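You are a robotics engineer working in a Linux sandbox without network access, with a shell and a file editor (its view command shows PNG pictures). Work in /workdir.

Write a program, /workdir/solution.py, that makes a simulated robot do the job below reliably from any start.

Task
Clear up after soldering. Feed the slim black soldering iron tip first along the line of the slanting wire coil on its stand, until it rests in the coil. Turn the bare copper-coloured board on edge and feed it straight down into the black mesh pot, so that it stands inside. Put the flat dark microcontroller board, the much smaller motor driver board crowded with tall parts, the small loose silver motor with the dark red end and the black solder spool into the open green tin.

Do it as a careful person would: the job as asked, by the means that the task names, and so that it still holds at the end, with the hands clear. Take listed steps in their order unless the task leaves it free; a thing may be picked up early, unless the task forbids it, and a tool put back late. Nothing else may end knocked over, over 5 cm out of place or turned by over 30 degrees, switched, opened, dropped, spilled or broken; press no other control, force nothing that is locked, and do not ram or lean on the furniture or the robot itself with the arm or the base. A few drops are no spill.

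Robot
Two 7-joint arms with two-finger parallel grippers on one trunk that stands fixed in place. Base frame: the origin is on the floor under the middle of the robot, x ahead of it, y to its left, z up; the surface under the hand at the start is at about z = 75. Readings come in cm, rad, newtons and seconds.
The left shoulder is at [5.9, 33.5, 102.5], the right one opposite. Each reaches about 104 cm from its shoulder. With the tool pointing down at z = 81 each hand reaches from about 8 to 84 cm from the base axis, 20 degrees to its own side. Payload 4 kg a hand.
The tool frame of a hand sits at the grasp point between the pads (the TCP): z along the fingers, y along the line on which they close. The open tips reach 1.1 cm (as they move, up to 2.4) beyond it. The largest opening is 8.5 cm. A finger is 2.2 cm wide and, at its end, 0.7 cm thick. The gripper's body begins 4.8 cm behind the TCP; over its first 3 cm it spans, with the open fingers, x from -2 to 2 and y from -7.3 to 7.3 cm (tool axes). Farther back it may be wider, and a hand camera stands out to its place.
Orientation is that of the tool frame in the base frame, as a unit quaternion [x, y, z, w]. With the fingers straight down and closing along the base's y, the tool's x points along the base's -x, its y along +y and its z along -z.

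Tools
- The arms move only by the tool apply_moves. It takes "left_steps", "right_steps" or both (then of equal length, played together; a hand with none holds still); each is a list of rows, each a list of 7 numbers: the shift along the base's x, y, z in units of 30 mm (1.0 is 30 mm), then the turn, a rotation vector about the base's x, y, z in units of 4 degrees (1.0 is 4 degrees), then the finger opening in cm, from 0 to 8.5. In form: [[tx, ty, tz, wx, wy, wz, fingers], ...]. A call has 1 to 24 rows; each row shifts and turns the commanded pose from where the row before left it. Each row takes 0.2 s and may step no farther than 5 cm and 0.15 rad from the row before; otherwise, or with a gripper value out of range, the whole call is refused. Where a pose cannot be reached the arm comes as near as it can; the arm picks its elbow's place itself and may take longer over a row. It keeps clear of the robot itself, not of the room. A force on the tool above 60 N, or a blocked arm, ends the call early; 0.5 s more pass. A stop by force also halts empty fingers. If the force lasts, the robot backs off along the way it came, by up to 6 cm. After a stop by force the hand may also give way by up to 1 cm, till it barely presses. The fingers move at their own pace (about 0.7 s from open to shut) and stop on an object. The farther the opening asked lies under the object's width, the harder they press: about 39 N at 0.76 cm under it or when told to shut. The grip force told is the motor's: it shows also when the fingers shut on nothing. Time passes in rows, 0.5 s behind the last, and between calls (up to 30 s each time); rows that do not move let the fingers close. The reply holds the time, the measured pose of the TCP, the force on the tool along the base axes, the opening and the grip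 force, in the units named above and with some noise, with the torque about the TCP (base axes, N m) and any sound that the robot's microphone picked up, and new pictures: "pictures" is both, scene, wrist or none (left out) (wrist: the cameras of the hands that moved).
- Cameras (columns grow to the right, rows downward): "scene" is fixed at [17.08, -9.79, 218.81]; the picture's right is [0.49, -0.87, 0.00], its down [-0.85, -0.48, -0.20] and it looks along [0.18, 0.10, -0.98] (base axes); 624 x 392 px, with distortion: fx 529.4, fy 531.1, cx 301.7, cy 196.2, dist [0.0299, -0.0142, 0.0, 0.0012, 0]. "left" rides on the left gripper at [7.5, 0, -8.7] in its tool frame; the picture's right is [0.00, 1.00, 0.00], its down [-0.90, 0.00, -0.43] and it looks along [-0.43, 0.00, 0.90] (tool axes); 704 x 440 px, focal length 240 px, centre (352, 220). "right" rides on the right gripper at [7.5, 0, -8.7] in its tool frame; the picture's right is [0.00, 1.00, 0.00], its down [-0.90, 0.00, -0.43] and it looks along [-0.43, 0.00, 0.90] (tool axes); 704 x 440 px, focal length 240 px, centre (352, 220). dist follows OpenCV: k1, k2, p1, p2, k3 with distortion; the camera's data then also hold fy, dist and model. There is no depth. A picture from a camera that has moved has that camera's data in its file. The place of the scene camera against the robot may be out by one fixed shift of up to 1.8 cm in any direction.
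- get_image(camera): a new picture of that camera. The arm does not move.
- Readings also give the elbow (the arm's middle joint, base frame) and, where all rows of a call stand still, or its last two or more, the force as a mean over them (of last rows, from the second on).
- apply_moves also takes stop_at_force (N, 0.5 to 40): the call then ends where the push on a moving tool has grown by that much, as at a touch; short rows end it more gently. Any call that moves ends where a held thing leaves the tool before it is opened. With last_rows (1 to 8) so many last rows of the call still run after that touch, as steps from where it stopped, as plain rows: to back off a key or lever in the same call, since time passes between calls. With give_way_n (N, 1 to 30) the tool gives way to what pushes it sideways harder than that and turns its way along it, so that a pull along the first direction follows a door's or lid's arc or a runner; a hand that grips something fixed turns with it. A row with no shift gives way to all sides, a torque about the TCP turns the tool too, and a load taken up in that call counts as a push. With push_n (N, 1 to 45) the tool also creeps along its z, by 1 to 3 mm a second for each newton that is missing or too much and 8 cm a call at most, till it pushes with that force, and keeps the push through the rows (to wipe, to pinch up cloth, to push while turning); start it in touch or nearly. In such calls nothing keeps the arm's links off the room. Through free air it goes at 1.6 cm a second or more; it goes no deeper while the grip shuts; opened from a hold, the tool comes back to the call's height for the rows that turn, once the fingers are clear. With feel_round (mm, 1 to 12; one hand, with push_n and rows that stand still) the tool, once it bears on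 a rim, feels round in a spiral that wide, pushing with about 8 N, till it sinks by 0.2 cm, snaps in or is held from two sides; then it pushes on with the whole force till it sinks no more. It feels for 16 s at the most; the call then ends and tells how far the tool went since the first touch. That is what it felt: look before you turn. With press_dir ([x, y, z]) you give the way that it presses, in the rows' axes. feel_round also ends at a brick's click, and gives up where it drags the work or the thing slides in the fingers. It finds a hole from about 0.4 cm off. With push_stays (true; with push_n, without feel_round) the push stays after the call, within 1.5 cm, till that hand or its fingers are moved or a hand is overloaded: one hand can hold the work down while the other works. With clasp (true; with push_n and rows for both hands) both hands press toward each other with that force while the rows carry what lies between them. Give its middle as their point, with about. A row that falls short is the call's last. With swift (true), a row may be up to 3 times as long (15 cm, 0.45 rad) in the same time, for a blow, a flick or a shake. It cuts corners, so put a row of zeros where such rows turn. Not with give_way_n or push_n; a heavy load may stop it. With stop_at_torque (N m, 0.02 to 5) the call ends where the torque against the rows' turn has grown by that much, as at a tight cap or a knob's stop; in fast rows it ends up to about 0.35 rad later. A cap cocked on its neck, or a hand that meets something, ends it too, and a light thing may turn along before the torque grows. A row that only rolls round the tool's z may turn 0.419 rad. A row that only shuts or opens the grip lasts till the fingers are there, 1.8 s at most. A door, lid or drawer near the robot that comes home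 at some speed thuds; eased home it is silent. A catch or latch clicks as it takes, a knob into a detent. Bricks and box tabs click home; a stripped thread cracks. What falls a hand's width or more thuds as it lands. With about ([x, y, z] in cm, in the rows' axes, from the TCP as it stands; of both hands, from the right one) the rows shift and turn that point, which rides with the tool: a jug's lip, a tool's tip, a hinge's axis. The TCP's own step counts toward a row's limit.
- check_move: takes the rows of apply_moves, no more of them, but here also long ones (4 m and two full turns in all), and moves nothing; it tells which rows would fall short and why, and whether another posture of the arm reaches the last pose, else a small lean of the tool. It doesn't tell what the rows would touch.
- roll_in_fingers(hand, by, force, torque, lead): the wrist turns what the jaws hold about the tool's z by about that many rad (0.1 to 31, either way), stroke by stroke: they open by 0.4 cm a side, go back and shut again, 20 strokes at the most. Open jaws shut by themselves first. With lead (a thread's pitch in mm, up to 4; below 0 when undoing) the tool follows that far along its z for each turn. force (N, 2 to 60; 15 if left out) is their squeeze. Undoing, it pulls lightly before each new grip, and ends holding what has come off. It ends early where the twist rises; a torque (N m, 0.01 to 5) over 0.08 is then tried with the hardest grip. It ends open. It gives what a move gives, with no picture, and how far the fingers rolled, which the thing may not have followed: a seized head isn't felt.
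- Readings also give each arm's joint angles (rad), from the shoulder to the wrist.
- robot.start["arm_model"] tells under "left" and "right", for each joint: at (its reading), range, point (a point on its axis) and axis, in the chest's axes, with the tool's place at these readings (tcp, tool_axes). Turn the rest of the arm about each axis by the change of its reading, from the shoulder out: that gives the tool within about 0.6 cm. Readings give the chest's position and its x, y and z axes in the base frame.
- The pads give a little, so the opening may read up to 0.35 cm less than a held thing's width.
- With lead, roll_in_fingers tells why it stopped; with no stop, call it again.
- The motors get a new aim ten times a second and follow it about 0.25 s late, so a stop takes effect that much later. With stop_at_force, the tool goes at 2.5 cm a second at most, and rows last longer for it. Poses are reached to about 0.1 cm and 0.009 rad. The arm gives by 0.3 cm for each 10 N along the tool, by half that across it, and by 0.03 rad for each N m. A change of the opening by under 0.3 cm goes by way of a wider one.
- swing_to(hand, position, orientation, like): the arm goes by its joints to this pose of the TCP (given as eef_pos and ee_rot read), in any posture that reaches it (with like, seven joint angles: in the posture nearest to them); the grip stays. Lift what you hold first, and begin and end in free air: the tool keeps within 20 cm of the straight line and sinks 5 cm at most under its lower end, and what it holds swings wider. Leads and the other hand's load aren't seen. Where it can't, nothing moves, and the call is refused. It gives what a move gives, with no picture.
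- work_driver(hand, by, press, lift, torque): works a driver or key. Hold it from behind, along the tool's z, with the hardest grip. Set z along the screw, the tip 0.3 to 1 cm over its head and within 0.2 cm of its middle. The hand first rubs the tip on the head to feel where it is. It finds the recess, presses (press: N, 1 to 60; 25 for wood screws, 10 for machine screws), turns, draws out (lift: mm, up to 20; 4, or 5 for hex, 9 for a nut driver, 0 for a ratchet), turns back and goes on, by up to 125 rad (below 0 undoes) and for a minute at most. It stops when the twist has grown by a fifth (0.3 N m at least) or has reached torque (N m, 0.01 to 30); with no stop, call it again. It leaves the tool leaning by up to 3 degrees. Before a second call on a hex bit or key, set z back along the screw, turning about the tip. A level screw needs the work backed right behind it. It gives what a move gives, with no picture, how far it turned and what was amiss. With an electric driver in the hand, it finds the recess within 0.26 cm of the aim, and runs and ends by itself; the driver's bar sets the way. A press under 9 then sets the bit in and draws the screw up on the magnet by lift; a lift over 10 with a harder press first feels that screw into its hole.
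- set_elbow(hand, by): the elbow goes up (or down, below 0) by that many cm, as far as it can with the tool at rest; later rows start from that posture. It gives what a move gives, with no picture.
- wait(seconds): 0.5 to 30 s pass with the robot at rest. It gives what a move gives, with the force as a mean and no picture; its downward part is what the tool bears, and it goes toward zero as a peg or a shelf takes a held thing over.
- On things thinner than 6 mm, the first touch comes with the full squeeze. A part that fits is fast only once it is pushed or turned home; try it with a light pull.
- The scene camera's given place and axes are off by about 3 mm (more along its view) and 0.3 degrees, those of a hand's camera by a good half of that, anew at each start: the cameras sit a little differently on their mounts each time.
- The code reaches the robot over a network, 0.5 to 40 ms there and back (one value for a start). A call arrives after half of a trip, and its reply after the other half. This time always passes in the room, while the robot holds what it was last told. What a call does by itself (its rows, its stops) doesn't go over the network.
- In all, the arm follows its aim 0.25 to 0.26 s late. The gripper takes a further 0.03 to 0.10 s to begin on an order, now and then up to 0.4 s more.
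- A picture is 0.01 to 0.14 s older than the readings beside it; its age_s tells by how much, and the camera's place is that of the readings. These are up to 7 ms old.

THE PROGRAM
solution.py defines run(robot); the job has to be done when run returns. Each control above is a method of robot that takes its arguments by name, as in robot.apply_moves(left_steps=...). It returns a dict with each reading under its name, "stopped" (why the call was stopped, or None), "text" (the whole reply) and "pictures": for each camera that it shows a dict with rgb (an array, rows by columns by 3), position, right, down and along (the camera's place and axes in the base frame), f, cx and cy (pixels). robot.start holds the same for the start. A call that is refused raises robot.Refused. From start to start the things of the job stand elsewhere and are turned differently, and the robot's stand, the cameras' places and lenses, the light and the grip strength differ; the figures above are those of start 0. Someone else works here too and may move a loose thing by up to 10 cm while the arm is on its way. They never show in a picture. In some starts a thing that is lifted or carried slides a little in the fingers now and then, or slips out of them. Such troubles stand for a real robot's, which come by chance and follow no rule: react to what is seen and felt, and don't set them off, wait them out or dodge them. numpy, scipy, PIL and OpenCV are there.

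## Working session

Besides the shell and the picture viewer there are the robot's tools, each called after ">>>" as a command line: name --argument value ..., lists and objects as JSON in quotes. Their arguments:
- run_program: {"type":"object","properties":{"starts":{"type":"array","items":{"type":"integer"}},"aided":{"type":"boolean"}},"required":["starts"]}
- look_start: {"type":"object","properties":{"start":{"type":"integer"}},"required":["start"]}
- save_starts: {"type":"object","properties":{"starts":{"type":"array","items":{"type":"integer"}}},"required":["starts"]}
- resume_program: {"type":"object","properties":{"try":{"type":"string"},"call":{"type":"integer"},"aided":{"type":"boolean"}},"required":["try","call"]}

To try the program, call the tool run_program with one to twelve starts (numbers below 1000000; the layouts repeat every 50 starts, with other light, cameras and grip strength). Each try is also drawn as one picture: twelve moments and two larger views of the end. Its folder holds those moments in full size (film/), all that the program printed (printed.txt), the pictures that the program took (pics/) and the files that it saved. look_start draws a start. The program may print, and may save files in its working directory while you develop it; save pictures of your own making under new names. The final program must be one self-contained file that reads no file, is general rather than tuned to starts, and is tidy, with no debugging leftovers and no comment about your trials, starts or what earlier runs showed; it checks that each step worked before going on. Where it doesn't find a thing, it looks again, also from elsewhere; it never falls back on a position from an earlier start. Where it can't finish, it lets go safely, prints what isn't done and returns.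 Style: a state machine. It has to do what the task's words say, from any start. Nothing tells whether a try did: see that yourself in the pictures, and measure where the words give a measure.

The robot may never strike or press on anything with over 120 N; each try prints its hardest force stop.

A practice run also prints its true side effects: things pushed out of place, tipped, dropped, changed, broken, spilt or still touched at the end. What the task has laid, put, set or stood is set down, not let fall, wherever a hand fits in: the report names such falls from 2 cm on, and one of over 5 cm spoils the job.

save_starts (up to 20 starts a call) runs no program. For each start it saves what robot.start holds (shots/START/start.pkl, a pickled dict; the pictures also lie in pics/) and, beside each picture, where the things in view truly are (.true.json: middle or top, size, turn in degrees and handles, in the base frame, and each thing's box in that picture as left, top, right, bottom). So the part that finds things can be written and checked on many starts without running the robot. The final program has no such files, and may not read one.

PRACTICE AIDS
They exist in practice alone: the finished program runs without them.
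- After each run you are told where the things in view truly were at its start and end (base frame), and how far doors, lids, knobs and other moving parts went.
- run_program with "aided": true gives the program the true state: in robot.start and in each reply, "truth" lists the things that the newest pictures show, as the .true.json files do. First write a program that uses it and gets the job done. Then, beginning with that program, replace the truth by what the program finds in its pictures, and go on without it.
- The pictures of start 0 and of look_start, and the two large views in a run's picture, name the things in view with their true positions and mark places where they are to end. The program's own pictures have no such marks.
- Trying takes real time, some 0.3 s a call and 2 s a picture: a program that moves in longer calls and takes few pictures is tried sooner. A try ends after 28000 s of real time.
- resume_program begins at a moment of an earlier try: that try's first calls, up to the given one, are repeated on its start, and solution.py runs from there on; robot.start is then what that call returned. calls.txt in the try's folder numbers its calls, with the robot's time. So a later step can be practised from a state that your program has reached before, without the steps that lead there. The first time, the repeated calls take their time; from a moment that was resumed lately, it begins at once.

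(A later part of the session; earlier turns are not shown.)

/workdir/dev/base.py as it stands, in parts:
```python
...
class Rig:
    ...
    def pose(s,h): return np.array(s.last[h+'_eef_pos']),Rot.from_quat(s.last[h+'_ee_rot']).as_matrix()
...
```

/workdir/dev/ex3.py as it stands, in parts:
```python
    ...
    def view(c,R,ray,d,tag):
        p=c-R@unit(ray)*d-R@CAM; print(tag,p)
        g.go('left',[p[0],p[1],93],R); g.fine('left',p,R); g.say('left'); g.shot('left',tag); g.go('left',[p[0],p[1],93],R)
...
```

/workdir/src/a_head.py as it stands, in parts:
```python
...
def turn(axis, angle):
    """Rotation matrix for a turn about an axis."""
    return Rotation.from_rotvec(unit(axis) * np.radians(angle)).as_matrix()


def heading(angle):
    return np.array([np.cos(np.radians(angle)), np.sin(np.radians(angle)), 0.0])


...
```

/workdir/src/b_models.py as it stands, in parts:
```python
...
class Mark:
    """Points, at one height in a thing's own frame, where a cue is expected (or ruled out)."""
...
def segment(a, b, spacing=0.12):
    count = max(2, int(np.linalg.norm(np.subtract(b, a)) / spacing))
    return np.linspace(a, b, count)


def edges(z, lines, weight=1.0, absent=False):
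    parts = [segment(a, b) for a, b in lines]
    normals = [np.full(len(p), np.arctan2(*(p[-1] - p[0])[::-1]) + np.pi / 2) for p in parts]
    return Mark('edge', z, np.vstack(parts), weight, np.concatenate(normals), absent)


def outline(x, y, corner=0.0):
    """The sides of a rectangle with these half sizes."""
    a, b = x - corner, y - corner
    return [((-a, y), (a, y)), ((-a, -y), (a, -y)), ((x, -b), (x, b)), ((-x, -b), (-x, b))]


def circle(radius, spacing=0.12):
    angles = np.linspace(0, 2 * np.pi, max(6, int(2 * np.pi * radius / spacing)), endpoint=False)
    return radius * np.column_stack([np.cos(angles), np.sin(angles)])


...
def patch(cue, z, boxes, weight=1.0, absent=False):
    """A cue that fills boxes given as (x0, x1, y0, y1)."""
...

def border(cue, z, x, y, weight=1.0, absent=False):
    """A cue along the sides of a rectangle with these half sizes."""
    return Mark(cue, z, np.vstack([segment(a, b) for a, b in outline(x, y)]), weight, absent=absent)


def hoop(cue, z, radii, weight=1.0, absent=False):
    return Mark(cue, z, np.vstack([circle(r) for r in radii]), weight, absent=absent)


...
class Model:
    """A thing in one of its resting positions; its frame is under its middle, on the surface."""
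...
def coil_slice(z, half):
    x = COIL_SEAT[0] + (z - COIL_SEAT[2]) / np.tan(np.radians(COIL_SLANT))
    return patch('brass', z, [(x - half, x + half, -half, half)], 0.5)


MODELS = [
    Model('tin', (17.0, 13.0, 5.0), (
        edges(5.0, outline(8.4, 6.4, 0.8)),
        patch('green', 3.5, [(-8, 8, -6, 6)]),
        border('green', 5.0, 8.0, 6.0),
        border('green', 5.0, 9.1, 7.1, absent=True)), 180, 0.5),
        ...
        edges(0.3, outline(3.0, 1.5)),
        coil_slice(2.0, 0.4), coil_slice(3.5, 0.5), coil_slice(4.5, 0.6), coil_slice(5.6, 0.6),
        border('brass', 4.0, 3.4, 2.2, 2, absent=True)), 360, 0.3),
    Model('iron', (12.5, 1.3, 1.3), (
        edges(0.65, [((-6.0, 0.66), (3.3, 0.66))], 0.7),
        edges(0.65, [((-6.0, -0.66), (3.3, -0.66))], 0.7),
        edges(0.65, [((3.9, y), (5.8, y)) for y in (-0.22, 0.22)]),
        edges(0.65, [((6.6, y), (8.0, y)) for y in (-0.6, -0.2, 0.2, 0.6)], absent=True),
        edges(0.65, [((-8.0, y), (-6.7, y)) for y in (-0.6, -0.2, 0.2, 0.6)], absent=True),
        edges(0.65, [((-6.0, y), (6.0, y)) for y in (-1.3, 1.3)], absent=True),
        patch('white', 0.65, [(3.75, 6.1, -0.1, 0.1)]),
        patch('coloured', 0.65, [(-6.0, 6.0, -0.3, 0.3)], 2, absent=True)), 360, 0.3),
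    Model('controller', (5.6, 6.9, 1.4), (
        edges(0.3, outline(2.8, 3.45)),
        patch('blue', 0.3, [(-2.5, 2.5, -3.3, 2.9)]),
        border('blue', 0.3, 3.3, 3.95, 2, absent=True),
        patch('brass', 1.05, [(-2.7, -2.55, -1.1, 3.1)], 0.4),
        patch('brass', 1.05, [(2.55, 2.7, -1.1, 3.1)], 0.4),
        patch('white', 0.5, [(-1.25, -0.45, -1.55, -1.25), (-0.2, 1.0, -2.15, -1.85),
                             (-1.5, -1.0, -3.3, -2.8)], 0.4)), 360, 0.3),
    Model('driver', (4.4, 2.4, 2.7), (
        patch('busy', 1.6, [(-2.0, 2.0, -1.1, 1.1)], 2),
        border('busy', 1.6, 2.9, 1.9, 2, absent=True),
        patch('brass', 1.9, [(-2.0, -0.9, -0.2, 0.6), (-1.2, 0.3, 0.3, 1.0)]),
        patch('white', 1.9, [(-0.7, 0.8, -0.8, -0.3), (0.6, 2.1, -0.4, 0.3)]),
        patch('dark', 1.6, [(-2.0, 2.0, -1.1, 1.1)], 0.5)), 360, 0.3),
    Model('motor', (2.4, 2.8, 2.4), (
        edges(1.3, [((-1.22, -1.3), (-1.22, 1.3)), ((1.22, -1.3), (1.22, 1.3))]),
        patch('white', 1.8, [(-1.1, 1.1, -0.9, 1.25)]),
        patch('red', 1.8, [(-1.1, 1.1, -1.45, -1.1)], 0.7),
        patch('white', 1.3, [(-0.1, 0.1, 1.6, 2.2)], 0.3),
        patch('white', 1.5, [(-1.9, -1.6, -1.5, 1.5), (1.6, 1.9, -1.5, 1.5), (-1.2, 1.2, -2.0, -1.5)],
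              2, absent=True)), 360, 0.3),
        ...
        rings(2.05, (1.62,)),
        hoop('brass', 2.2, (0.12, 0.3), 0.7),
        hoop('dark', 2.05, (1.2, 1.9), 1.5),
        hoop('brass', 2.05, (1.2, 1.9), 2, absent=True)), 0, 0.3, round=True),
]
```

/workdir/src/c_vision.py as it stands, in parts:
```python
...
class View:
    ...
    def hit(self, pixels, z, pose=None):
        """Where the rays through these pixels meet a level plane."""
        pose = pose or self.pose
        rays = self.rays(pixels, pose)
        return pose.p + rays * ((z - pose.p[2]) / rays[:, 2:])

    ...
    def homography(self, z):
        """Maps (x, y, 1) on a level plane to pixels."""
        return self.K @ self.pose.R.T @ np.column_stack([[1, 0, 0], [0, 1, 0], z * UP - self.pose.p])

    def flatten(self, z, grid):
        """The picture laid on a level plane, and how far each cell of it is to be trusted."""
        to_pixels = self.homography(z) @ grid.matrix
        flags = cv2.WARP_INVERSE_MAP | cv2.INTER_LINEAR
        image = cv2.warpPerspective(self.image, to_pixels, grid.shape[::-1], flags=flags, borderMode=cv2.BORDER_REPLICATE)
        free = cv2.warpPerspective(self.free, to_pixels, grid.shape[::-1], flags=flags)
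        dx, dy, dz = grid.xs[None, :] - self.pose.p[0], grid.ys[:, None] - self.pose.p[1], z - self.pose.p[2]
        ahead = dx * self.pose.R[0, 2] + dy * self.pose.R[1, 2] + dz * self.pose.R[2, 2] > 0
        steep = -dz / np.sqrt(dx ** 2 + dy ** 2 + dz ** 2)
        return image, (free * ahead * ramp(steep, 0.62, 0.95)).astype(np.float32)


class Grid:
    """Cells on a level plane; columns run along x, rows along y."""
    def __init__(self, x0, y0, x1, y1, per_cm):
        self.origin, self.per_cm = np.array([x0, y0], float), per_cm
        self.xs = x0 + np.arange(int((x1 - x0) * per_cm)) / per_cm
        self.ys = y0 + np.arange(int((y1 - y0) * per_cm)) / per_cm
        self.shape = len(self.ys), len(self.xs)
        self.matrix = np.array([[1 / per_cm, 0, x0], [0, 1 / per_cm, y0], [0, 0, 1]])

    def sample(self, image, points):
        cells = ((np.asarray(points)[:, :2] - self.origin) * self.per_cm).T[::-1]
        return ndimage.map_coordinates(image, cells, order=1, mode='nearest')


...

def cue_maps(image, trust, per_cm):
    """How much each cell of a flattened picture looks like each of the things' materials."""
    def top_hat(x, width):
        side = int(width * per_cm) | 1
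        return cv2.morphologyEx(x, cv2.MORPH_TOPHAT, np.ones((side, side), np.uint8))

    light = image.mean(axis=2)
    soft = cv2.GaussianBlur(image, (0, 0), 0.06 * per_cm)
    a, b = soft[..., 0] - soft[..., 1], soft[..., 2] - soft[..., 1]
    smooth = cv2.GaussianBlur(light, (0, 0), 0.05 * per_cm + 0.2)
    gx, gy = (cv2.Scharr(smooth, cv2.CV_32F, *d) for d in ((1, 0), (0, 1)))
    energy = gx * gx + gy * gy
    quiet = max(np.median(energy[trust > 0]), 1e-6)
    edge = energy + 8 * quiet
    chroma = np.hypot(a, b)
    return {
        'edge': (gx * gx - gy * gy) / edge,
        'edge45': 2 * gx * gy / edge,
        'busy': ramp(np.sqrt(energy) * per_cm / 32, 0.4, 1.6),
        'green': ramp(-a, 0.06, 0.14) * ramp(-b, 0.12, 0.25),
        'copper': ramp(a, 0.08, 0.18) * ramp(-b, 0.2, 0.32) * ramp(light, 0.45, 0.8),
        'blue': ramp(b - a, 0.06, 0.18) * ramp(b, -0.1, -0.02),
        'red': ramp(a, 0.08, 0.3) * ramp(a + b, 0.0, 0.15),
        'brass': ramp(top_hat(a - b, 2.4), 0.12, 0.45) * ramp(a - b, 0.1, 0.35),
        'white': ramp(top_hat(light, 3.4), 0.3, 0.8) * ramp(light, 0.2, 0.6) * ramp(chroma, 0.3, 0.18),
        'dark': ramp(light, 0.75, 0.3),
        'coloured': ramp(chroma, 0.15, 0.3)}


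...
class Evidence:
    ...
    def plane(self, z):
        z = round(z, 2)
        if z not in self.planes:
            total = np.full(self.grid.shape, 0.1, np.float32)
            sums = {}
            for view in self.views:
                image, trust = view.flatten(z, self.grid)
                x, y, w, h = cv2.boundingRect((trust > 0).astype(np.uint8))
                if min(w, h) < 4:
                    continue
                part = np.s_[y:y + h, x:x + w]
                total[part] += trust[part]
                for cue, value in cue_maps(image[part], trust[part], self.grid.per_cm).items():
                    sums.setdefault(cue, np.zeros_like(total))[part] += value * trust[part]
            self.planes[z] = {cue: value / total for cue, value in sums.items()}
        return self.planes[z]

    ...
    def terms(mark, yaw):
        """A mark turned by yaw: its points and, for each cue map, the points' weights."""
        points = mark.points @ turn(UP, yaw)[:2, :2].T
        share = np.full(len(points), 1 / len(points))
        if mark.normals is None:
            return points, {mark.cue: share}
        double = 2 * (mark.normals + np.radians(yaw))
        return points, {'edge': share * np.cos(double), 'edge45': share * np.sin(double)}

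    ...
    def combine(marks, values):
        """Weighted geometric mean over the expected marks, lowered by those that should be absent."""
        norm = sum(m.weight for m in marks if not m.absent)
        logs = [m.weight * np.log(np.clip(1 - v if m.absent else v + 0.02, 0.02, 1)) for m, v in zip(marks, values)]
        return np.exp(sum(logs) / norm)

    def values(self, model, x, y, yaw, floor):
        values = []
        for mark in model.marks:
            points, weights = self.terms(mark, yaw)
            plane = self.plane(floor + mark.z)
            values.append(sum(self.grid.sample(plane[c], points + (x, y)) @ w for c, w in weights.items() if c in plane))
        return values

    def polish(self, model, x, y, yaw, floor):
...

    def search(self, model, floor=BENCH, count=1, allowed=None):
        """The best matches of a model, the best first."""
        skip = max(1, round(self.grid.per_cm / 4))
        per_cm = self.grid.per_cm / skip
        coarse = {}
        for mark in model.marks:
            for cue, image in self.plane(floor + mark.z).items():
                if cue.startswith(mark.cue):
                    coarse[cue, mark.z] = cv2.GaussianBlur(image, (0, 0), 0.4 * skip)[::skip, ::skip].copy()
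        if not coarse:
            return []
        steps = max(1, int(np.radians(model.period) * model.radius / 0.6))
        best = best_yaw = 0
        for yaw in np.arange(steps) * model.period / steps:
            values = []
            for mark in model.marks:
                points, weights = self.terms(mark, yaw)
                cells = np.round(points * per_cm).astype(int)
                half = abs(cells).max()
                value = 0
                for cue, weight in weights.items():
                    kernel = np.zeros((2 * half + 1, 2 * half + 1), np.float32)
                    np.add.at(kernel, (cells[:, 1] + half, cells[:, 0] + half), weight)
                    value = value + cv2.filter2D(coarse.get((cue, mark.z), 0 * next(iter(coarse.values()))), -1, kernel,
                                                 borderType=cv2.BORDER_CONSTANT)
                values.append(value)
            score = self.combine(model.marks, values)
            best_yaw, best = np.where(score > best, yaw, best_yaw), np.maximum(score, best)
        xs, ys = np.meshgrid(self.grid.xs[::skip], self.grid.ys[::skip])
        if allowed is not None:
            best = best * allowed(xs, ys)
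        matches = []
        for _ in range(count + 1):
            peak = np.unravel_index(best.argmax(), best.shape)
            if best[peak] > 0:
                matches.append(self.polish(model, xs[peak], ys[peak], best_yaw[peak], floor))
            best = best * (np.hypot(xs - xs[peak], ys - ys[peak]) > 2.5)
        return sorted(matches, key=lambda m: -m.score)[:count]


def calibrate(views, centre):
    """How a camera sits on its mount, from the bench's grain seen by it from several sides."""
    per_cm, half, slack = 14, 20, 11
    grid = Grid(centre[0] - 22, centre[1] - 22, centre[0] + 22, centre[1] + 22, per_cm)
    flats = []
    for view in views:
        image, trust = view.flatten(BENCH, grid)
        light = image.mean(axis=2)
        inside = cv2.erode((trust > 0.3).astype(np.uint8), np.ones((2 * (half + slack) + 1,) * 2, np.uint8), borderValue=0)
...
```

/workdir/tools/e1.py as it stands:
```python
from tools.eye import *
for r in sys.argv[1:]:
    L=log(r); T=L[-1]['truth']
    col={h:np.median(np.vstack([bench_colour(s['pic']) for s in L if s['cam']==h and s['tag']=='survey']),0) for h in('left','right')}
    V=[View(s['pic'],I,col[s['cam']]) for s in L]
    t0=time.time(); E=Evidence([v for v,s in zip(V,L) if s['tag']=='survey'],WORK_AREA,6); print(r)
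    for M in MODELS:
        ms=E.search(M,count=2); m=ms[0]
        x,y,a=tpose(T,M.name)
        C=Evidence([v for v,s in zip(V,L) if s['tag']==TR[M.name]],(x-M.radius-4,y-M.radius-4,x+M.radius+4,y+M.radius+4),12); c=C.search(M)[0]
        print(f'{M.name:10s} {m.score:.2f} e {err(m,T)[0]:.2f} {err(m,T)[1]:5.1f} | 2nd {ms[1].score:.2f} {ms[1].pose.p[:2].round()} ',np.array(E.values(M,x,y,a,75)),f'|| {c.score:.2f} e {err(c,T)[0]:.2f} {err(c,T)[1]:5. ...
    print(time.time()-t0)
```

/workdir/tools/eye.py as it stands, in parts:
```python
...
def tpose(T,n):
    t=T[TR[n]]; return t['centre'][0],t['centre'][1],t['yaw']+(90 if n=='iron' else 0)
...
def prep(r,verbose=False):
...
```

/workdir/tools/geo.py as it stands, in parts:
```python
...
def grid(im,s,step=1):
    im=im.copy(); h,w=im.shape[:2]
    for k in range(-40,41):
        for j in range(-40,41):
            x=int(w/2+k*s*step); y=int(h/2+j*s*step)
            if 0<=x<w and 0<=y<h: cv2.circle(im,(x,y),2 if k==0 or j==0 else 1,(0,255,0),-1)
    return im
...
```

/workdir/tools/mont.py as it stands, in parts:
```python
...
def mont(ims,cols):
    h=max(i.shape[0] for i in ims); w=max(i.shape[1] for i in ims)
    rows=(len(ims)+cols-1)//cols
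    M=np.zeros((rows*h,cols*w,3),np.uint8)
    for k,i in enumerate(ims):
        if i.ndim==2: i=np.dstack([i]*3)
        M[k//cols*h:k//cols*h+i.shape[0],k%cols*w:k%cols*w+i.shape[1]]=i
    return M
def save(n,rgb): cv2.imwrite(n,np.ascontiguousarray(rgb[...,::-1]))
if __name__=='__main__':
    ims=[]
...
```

View /workdir/v/a.png

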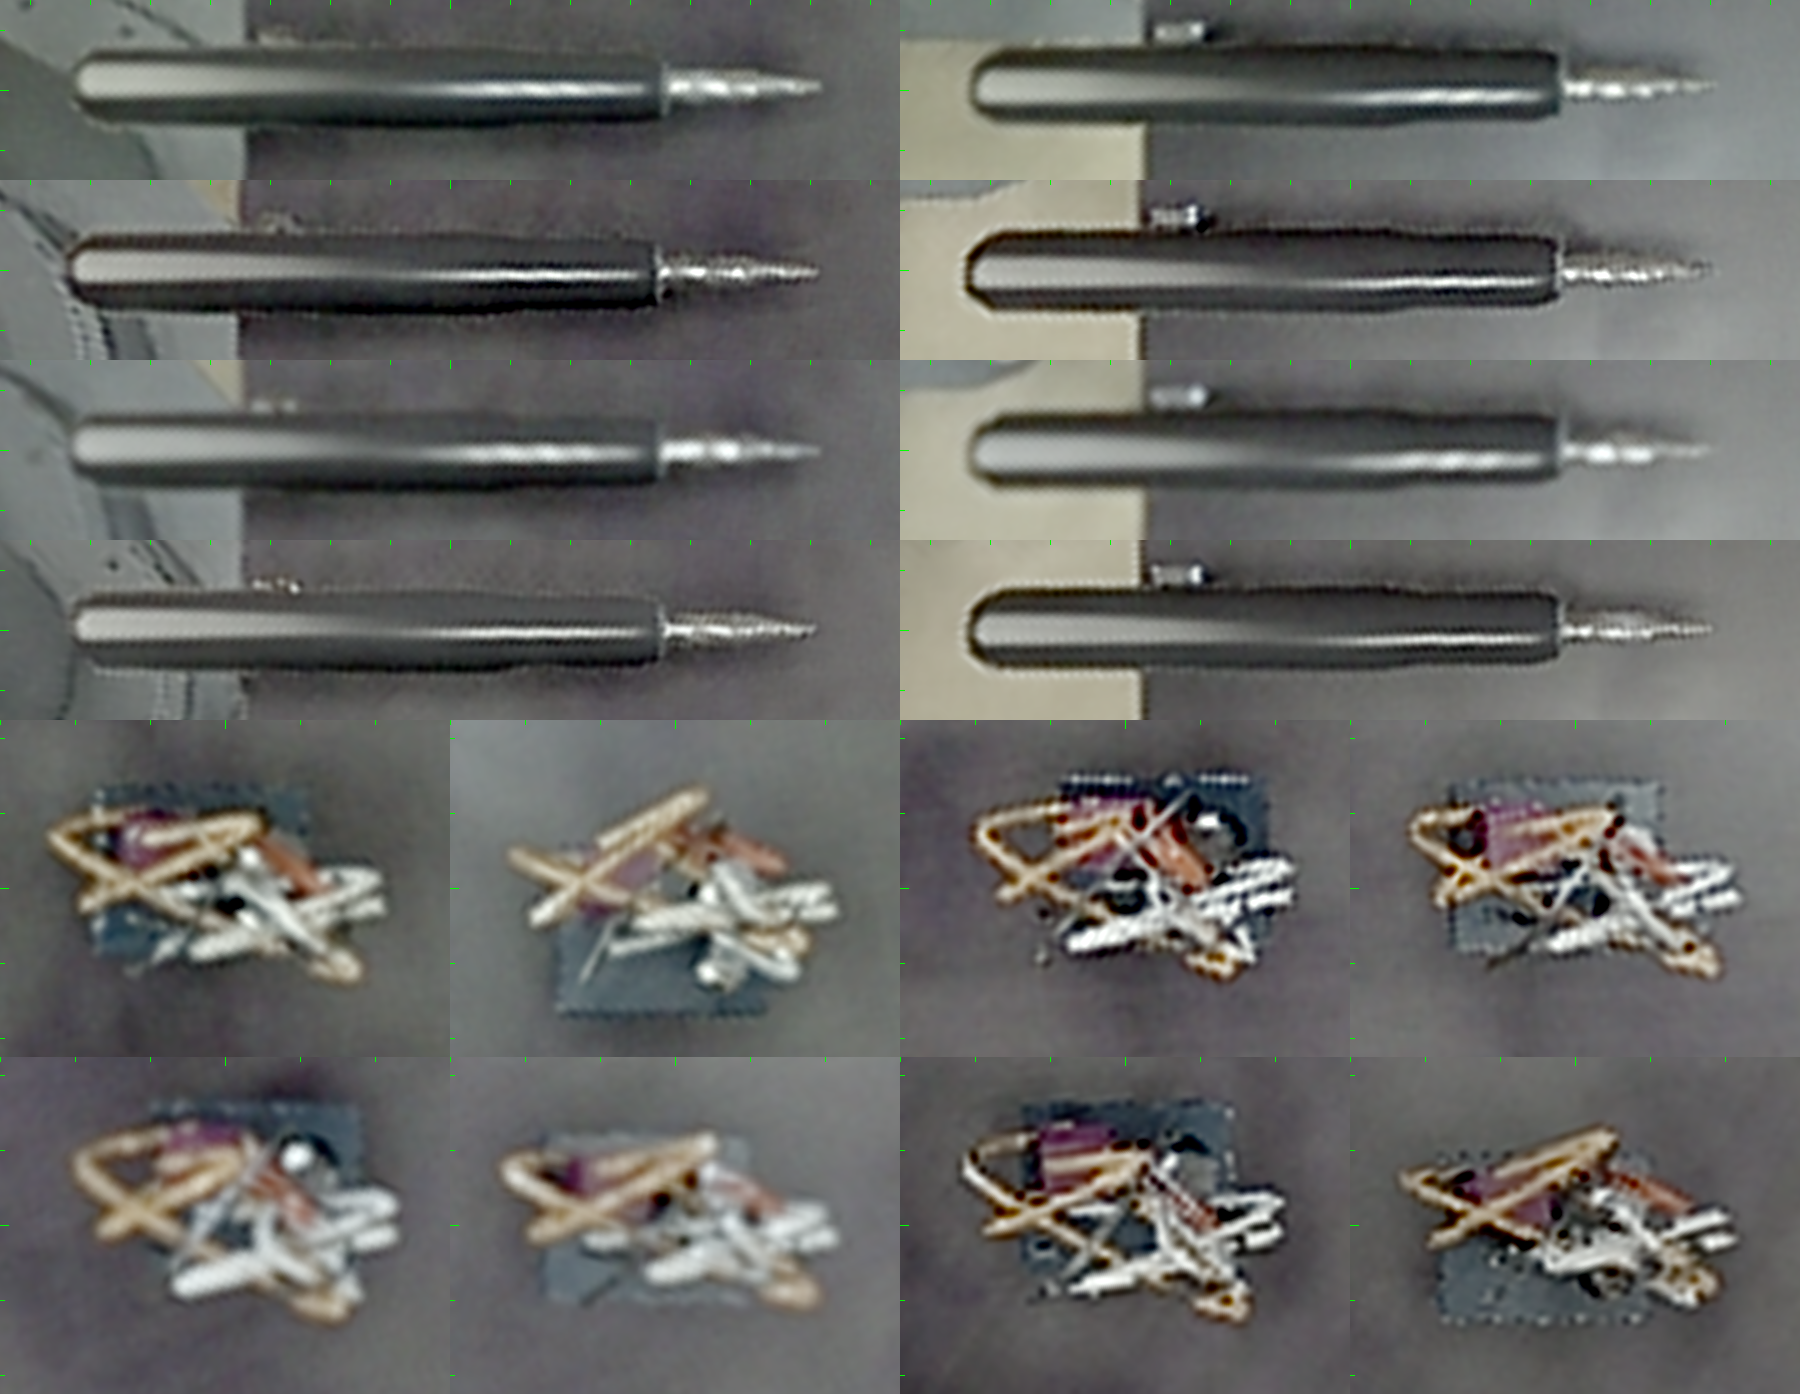

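```bash
cd /workdir && python3 - <<'E'
import re
s=open('src/b_models.py').read()
a=s.index("    Model('iron'"); b=s.index("    Model('controller'")
s=s[:a]+"""    Model('iron', (12.5, 1.3, 1.3), (
        edges(0.65, [((-5.8, 0.62), (3.3, 0.62))], 0.7),
        edges(0.65, [((-5.8, -0.62), (3.3, -0.62))], 0.7),
        edges(0.65, [((3.7, y), (6.0, y / 3)) for y in (-0.24, 0.24)]),
        edges(0.65, [((3.5, -0.55), (3.5, 0.55))], 0.4),
        stroke('white', 0.65, [((3.7, 0), (6.0, 0))], 0.7),
        stroke('dark', 0.65, [((-1.0, y), (3.3, y)) for y in (-0.42, 0.42)], 0.7),
        edges(0.65, [((4.0, y), (6.0, y)) for y in (-0.7, 0.7)], absent=True),
        edges(0.65, [((6.6, y), (7.6, y)) for y in (-0.2, 0.2)], absent=True),
        edges(0.65, [((-7.6, y), (-6.7, y)) for y in (-0.6, -0.2, 0.2, 0.6)], absent=True),
        edges(0.65, [((-6.0, y), (6.0, y)) for y in (-1.4, 1.4)], absent=True),
        stroke('white', 0.65, [((6.6, 0), (7.6, 0))], absent=True),
        stroke('coloured', 0.65, [((-6.0, 0), (6.0, 0))], 2, absent=True)), 360, 0.3),
"""+s[b:]
a=s.index("    Model('driver'"); b=s.index("    Model('motor'")
s=s[:a]+"""    Model('driver', (4.4, 2.4, 2.7), (
        patch('busy', 1.5, [(-2.0, 2.0, -1.0, 1.0)], 1.5),
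        stroke('brass', 2.05, [((-1.7, -0.25), (0.2, 0.8))]),
        stroke('brass', 1.5, [((-2.2, 0.65), (-1.0, -0.15)), ((0.5, 0.55), (1.1, 0.1)), ((1.3, -1.0), (1.7, -1.1))], 0.7),
        stroke('white', 2.05, [((-0.3, -0.7), (0.9, -0.35)), ((0.9, -0.3), (2.0, -0.2))]),
        patch('red', 1.05, [(-1.1, -0.4, 0.4, 0.9)], 0.5),
        edges(2.05, [((-1.7, -0.25), (0.0, 0.7)), ((-0.3, -0.7), (2.0, -0.1))], 0.5),
        border('busy', 1.5, 2.9, 1.9, 2, absent=True),
        stroke('white', 2.05, [((-1.7, -0.25), (0.0, 0.7))], absent=True),
        stroke('brass', 2.05, [((0.0, -0.6), (2.0, -0.2))], absent=True)), 360, 0.3),
"""+s[b:]
s=s.replace('''def border(cue, z, x, y, weight=1.0, absent=False):
    """A cue along the sides of a rectangle with these half sizes."""
    return Mark(cue, z, np.vstack([segment(a, b) for a, b in outline(x, y)]), weight, absent=absent)
''','''def stroke(cue, z, lines, weight=1.0, absent=False):
    return Mark(cue, z, np.vstack([segment(a, b) for a, b in lines]), weight, absent=absent)


def border(cue, z, x, y, weight=1.0, absent=False):
    return stroke(cue, z, outline(x, y), weight, absent)
''')
s=s.replace("edges(1.3, [((-1.22","edges(1.5, [((-1.22").replace("patch('white', 1.8,","patch('white', 2.05,").replace("patch('red', 1.8,","patch('red', 2.05,").replace("patch('white', 1.3,","patch('white', 1.5,").replace("hoop('brass', 2.2,","hoop('brass', 2.05,").replace("patch('white', 0.5,","patch('white', 0.65,").replace("coil_slice(2.0, 0.4), coil_slice(3.5, 0.5), coil_slice(4.5, 0.6), coil_slice(5.6, 0.6)","coil_slice(2.05, 0.4), coil_slice(3.5, 0.5), coil_slice(5.0, 0.6)").replace("border('brass', 4.0,","border('brass', 3.5,").replace("half, half)], 0.5)","half, half)], 0.6)")
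open('src/b_models.py','w').write(s)
s=open('src/c_vision.py').read()
s=s.replace('''                image, trust = view.flatten(z, self.grid)
                x, y, w, h = cv2.boundingRect((trust > 0).astype(np.uint8))
                if min(w, h) < 4:
                    continue
                part = np.s_[y:y + h, x:x + w]
                total[part] += trust[part]
                for cue, value in cue_maps(image[part], trust[part], self.grid.per_cm).items():
                    sums.setdefault(cue, np.zeros_like(total))[part] += value * trust[part]
''','''                part, cells = self.grid.crop(view.footprint(z))
                if min(part.shape) < 8:
                    continue
                image, trust = view.flatten(z, part)
                if not trust.any():
                    continue
                total[cells] += trust
                for cue, value in cue_maps(image, trust, self.grid.per_cm).items():
                    sums[cue][cells] += value * trust
''').replace("            sums = {}\n","            sums = {cue: np.zeros_like(total) for cue in CUES}\n")
s=s.replace('''    def flatten(self, z, grid):''','''    def footprint(self, z):
        """Bounds of what the camera sees steeply enough of a level plane."""
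        rays = self.rays(np.mgrid[0:705:16, 0:237:12].reshape(2, -1).T)
        rays = rays[rays[:, 2] < -0.55 * np.linalg.norm(rays, axis=1)]
        spots = self.pose.p[:2] + rays[:, :2] * (z - self.pose.p[2]) / rays[:, 2:]
        return (*(spots.min(axis=0) - 2), *(spots.max(axis=0) + 2)) if len(spots) else (0, 0, 0, 0)

    def flatten(self, z, grid):''')
s=s.replace('''        self.xs = x0 + np.arange(int((x1 - x0) * per_cm)) / per_cm
        self.ys = y0 + np.arange(int((y1 - y0) * per_cm)) / per_cm''','''        self.xs = x0 + np.arange(round((x1 - x0) * per_cm)) / per_cm
        self.ys = y0 + np.arange(round((y1 - y0) * per_cm)) / per_cm''')
s=s.replace('''    def sample(self, image, points):''','''    def crop(self, bounds):
        """The part of the grid within these bounds, and its cells."""
        (i0, i1), (j0, j1) = np.searchsorted(self.xs, bounds[::2]), np.searchsorted(self.ys, bounds[1::2])
        corners = self.origin + np.array([[i0, j0], [i1, j1]]) / self.per_cm
        return Grid(*corners.ravel(), self.per_cm), np.s_[j0:j1, i0:i1]

    def sample(self, image, points):''')
s=s.replace("def cue_maps(","CUES = ('edge', 'edge45', 'busy', 'green', 'copper', 'blue', 'red', 'brass', 'white', 'dark', 'coloured')\n\n\ndef cue_maps(")
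s=s.replace("    light = image.mean(axis=2)\n    soft","    light = cv2.transform(image, np.full((1, 3), 1 / 3))\n    soft")
s=s.replace("np.median(energy[trust > 0])","np.median(energy[trust > 0][::3])")
s=s.replace("    chroma = np.hypot(a, b)","    chroma = cv2.magnitude(a, b)")
s=s.replace("points = mark.points @ turn(UP, yaw)[:2, :2].T","c, s = heading(yaw)[:2]\n        points = mark.points @ [[c, s], [-s, c]]")
s=s.replace(" for c, w in weights.items() if c in plane))"," for c, w in weights.items()))")
s=s.replace("""        if not coarse:
            return []
""","").replace("""                    value = value + cv2.filter2D(coarse.get((cue, mark.z), 0 * next(iter(coarse.values()))), -1, kernel,
                                                 borderType=cv2.BORDER_CONSTANT)""","""                    value = value + cv2.filter2D(coarse[cue, mark.z], -1, kernel, borderType=cv2.BORDER_CONSTANT)""")
s=s.replace("""            best = best * (np.hypot(xs - xs[peak], ys - ys[peak]) > 2.5)""","""            best = best * (np.hypot(xs - xs[peak], ys - ys[peak]) > max(2.5, 0.7 * model.radius))""")
open('src/c_vision.py','w').write(s)
s=open('tools/e1.py').read()
a=s.index("    L=log(r)"); b=s.index("    t0=")
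s=s[:a]+"    L,T,V=prep(r)\n"+s[b:]
s=s.replace("    for M in MODELS:","    for M in MODELS:\n        if os.environ.get('ONLY') and M.name not in os.environ['ONLY']: continue")
open('tools/e1.py','w').write(s)
E
(python3 -m cProfile -s tottime -m tools.e1 014_start2 | head -32 | cut -c1-220) & python3 -m tools.e1 014_start9 | cut -c1-60,130-220 > /tmp/o2; wait; cat /tmp/o2
```

```text
014_start2
tin        0.85 e 0.24  -0.3 | 2nd 0.85 [47. 22.]  [0.69 0.99 0.99 0.25] || 0.90 e 0.15  -0.1 [0.78 0.94 0.92 0.  ]
board      0.96 e 0.10   0.6 | 2nd 0.96 [ 53. -24.]  [0.84 0.99 0.96 0.  ] || 0.95 e 0.09   0.5 [0.89 0.95 0.95 0.  ]
pot        0.35 e 0.17   0.0 | 2nd 0.12 [ 71. -58.]  [0.28 0.37 0.  ] || 0.57 e 0.02   0.0 [0.61 0.43 0.01]
stand      0.69 e 0.17  -0.0 | 2nd 0.43 [ 79. -48.]  [0.58 0.71 0.72 0.71 0.01] || 0.71 e 0.05  -0.0 [0.61 0.7  0.73 0.81 0.  ]
iron       0.50 e 0.16   2.3 | 2nd 0.35 [ 74. -15.]  [ 0.34  0.44  0.58 -0.02  0.62  0.88  0.21 -0.01  0.    0.11  0.    0.  ] || 0.69 e 0.05   0.1 [0.61 0.79 0.79 0.47 0.79 0.95 0.28 0.01 0.05 0.04 0.   0.  ]
controller 0.48 e 0.08   0.1 | 2nd 0.26 [78. 54.]  [0.29 0.73 0.02 0.33 0.4  0.74] || 0.62 e 0.08   0.3 [0.44 0.78 0.01 0.49 0.67 0.74]
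driver     0.59 e 47.85 -170.2 | 2nd 0.46 [57.  4.]  [0.54 0.5  0.34 0.7  0.26 0.27 0.03 0.3  0.04] || 0.62 e 0.08   2.8 [0.63 0.8  0.58 0.9  0.27 0.4  0.   0.13 0.  ]
motor      0.78 e 0.24  -0.2 | 2nd 0.30 [ 81. -38.]  [0.77 0.82 0.48 0.6  0.  ] || 0.80 e 0.05  -0.9 [0.86 0.87 0.56 0.84 0.  ]
spool      0.83 e 0.08   0.0 | 2nd 0.34 [78. 65.]  [0.68 0.62 0.98 0.98 0.04] || 0.88 e 0.01   0.0 [0.82 0.77 0.95 0.95 0.03]
70.65758156776428
         1985972 function calls (1968081 primitive calls) in 73.907 seconds

   Ordered by: internal time

   ncalls  tottime  percall  cumtime  percall filename:lineno(function)
     6290   60.880    0.010   60.880    0.010 {filter2D}
       74    2.008    0.027    2.099    0.028 src:256(__init__)
     5220    1.249    0.000    1.547    0.000 src:47(ramp)
      580    1.083    0.002    1.083    0.002 {warpPerspective}
    18135    0.742    0.000    5.622    0.000 src:385(plane)
      290    0.669    0.002    3.055    0.011 src:339(cue_maps)
       18    0.605    0.034   70.633    3.924 src:440(search)
    22567    0.469    0.000    0.858    0.000 src:403(terms)
    27681    0.425    0.000    0.425    0.000 _methods.py:98(_clip)
     3770    0.391    0.000    0.759    0.000 src:414(combine)
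       46    0.383    0.008    0.383    0.008 {imdecode}
      580    0.355    0.001    0.355    0.001 {morphologyEx}
      290    0.336    0.001    1.578    0.005 src:294(flatten)
      722    0.307    0.000    0.307    0.000 {GaussianBlur}
    24059    0.270    0.000    0.270    0.000 {built-in method scipy.ndimage._nd_image.geometric_transform}
    42088    0.240    0.000    1.244    0.000 src:426(<genexpr>)
014_start9
tin        0.87 e 0.23  -0.1 | 2nd 0.87 [62. 19.]  [0.75 0.9
board      0.94 e 0.09  -0.0 | 2nd 0.34 [ 82. -48.]  [0.87 0
pot        0.61 e 0.11   0.0 | 2nd 0.15 [49. 23.]  [0.6  0.5
stand      0.75 e 0.17   0.0 | 2nd 0.33 [76. 24.]  [0.57 0.8
iron       0.68 e 0.13   0.0 | 2nd 0.40 [ 83. -16.]  [ 0.67  0.70 e 0.12   0.2 [ 0.71  0.81  0.77  0.41  0.78  0.95  0.27  0.   -0.06  0.05  0.    0.  
controller 0.52 e 0.05   0.3 | 2nd 0.34 [49.  3.]  [0.39 0.7 0.62]
driver     0.60 e 0.11   5.2 | 2nd 0.45 [54. 43.]  [0.62 0.6 0.78 0.78 0.72 0.48 0.01 0.09 0.01]
motor      0.82 e 0.12  -0.5 | 2nd 0.27 [60.  2.]  [0.8  0.8
spool      0.84 e 0.06   0.0 | 2nd 0.32 [67. -7.]  [0.78 0.5
69.19690656661987
```

```bash
cd /workdir && python3 - <<'E'
s=open('src/c_vision.py').read()
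a=s.index("    def search(self"); b=s.index("def calibrate")
s=s[:a]+'''    def search(self, model, floor=BENCH, count=1, allowed=None):
        """The best matches of a model, the best first."""
        skip = max(1, round(self.grid.per_cm / 4))
        per_cm = self.grid.per_cm / skip
        xs, ys = np.meshgrid(self.grid.xs[::skip], self.grid.ys[::skip])
        pad = int(model.radius * per_cm) + 2
        coarse = {(cue, mark.z): np.pad(cv2.GaussianBlur(image, (0, 0), 0.4 * skip)[::skip, ::skip], pad)
                  for mark in model.marks for cue, image in self.plane(floor + mark.z).items() if cue.startswith(mark.cue)}
        steps = max(1, int(np.radians(model.period) * model.radius / 0.6))
        best = best_yaw = 0
        for yaw in np.arange(steps) * model.period / steps:
            values = []
            for mark in model.marks:
                points, weights = self.terms(mark, yaw)
                chosen = np.unique(np.linspace(0, len(points) - 1, 31 if steps > 1 else 97).astype(int))
                cells = np.round(points[chosen] * per_cm).astype(int) + pad
                value = np.zeros(xs.shape, np.float32)
                for cue, weight in weights.items():
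                    for (i, j), w in zip(cells, weight[chosen] * len(points) / len(chosen)):
                        cv2.scaleAdd(coarse[cue, mark.z][j:j + xs.shape[0], i:i + xs.shape[1]], w, value, value)
                values.append(value)
            score = self.combine(model.marks, values)
            best_yaw, best = np.where(score > best, yaw, best_yaw), np.maximum(score, best)
        if allowed is not None:
            best = best * allowed(xs, ys)
        matches = []
        for _ in range(count + 1):
            peak = np.unravel_index(best.argmax(), best.shape)
            if best[peak] > 0:
                matches.append(self.polish(model, xs[peak], ys[peak], best_yaw[peak], floor))
            best = best * (np.hypot(xs - xs[peak], ys - ys[peak]) > max(2.5, 0.7 * model.radius))
        return sorted(matches, key=lambda m: -m.score)[:count]


def stereo_points(views, top=104.0):
    """Points on whatever rises from the bench, where neighbouring views agree on its height."""
    shrink = np.array([[0.5, 0, -0.25], [0, 0.5, -0.25], [0, 0, 1]])
    small = [cv2.resize(v.image.mean(axis=2)[:236], None, fx=0.5, fy=0.5, interpolation=cv2.INTER_AREA) for v in views]
    size = small[0].shape[::-1]

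    def local(x):
        return cv2.blur(x, (5, 5))

    points = []
    for view, image in zip(views, small):
        near = np.argsort([np.linalg.norm(v.pose.p - view.pose.p) for v in views])[1:6]
        eye = view.pose.p[2]
        heights = eye - 1 / np.linspace(1 / (eye - BENCH + 3), 1 / (eye - top), 150)
        mean = local(image)
        spread = np.sqrt(np.maximum(local(image * image) - mean * mean, 0))
        volume = []
        for z in heights:
            likeness = []
            for k in near:
                to_other = shrink @ views[k].homography(z) @ np.linalg.inv(shrink @ view.homography(z))
                other = cv2.warpPerspective(small[k], to_other, size, flags=cv2.WARP_INVERSE_MAP | cv2.INTER_LINEAR, borderValue=9)
                other_mean = local(other)
                power = spread * spread + local(other * other) - other_mean * other_mean
                match = 2 * (local(image * other) - mean * other_mean) / (power + 0.002)
                likeness.append(match - np.minimum(abs(mean - other_mean) * 1.5, 2))
            first = second = np.full(image.shape, -1, np.float32)
            for x in likeness:
                first, second = np.maximum(first, x), np.maximum(second, np.minimum(first, x))
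            volume.append((first + second) / 2)
        volume = np.array(volume)
        level = volume.argmax(axis=0)
        rival = np.where(abs(np.arange(len(heights))[:, None, None] - level) > 4, volume, -1).max(axis=0)
        best = volume.max(axis=0)
        rows, cols = np.nonzero((spread > 0.05) & (best > 0.7) & (best - rival > 0.12) & (heights[level] > BENCH + 1))
        points.append(view.hit(np.column_stack([cols, rows]) * 2 + 0.5, heights[level[rows, cols]][:, None]))
    trees = [cKDTree(p) for p in points]
    cloud = np.vstack(points)
    witnesses = sum(np.isfinite(tree.query(cloud, distance_upper_bound=0.7)[0]) for tree in trees)
    return np.unique(np.round(cloud[witnesses >= 2] / 0.7), axis=0) * 0.7


'''+s[b:]
open('src/c_vision.py','w').write(s)
E
cat > tools/e3.py <<'E'
from tools.eye import *
def draw(C,T=None,ppc=6):
    im=np.zeros((80*ppc,150*ppc,3),np.uint8)
    for p in C[np.argsort(C[:,2])]:
        c=cv2.applyColorMap(np.uint8([[np.clip((p[2]-75)/28*255,0,255)]]),cv2.COLORMAP_TURBO)[0,0][::-1]
        cv2.circle(im,(int((75-p[1])*ppc),int((105-p[0])*ppc)),2,tuple(int(x) for x in c),-1)
    for n in TR if T else []:
        x,y,_=tpose(T,n); cv2.putText(im,n[:3],(int((75-y)*ppc),int((105-x)*ppc)),0,0.35,(255,255,255))
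    for x in range(30,105,10): cv2.putText(im,str(x),(0,int((105-x)*ppc)),0,0.35,(255,255,0))
    for y in range(-60,75,20): cv2.putText(im,str(y),(int((75-y)*ppc),80*ppc-3),0,0.35,(255,255,0))
    return im
if __name__=='__main__':
    ims=[]
    for r in sys.argv[1:]:
        L,T,V=prep(r); t0=time.time(); C=stereo_points([v for v,s in zip(V,L) if s['tag']=='survey']); print(len(C),time.time()-t0); ims.append(draw(C,T))
    save('v/a.png',mont(ims,2))
E
ONLY=driver,iron,tin python3 -m tools.e1 014_start2 & python3 -m tools.e3 014_start2 014_start9 014_start21 014_start33; wait
```

```text
014_start2
tin        0.85 e 0.24  -0.3 | 2nd 0.85 [47. 22.]  [0.69 0.99 0.99 0.25] || 0.90 e 0.15  -0.1 [0.78 0.94 0.92 0.  ]
iron       0.50 e 0.16   2.3 | 2nd 0.35 [ 74. -15.]  [ 0.34  0.44  0.58 -0.02  0.62  0.88  0.21 -0.01  0.    0.11  0.    0.  ] || 0.69 e 0.05   0.1 [0.61 0.79 0.79 0.47 0.79 0.95 0.28 0.01 0.05 0.04 0.   0.  ]
driver     0.59 e 47.85 -170.1 | 2nd 0.46 [57.  4.]  [0.54 0.5  0.34 0.7  0.26 0.27 0.03 0.3  0.04] || 0.62 e 0.08   2.8 [0.63 0.8  0.58 0.9  0.27 0.4  0.   0.13 0.  ]
6.258547306060791
7033 24.88757848739624
4540 21.621877670288086
4643 21.501036643981934
5173 21.68307638168335
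```

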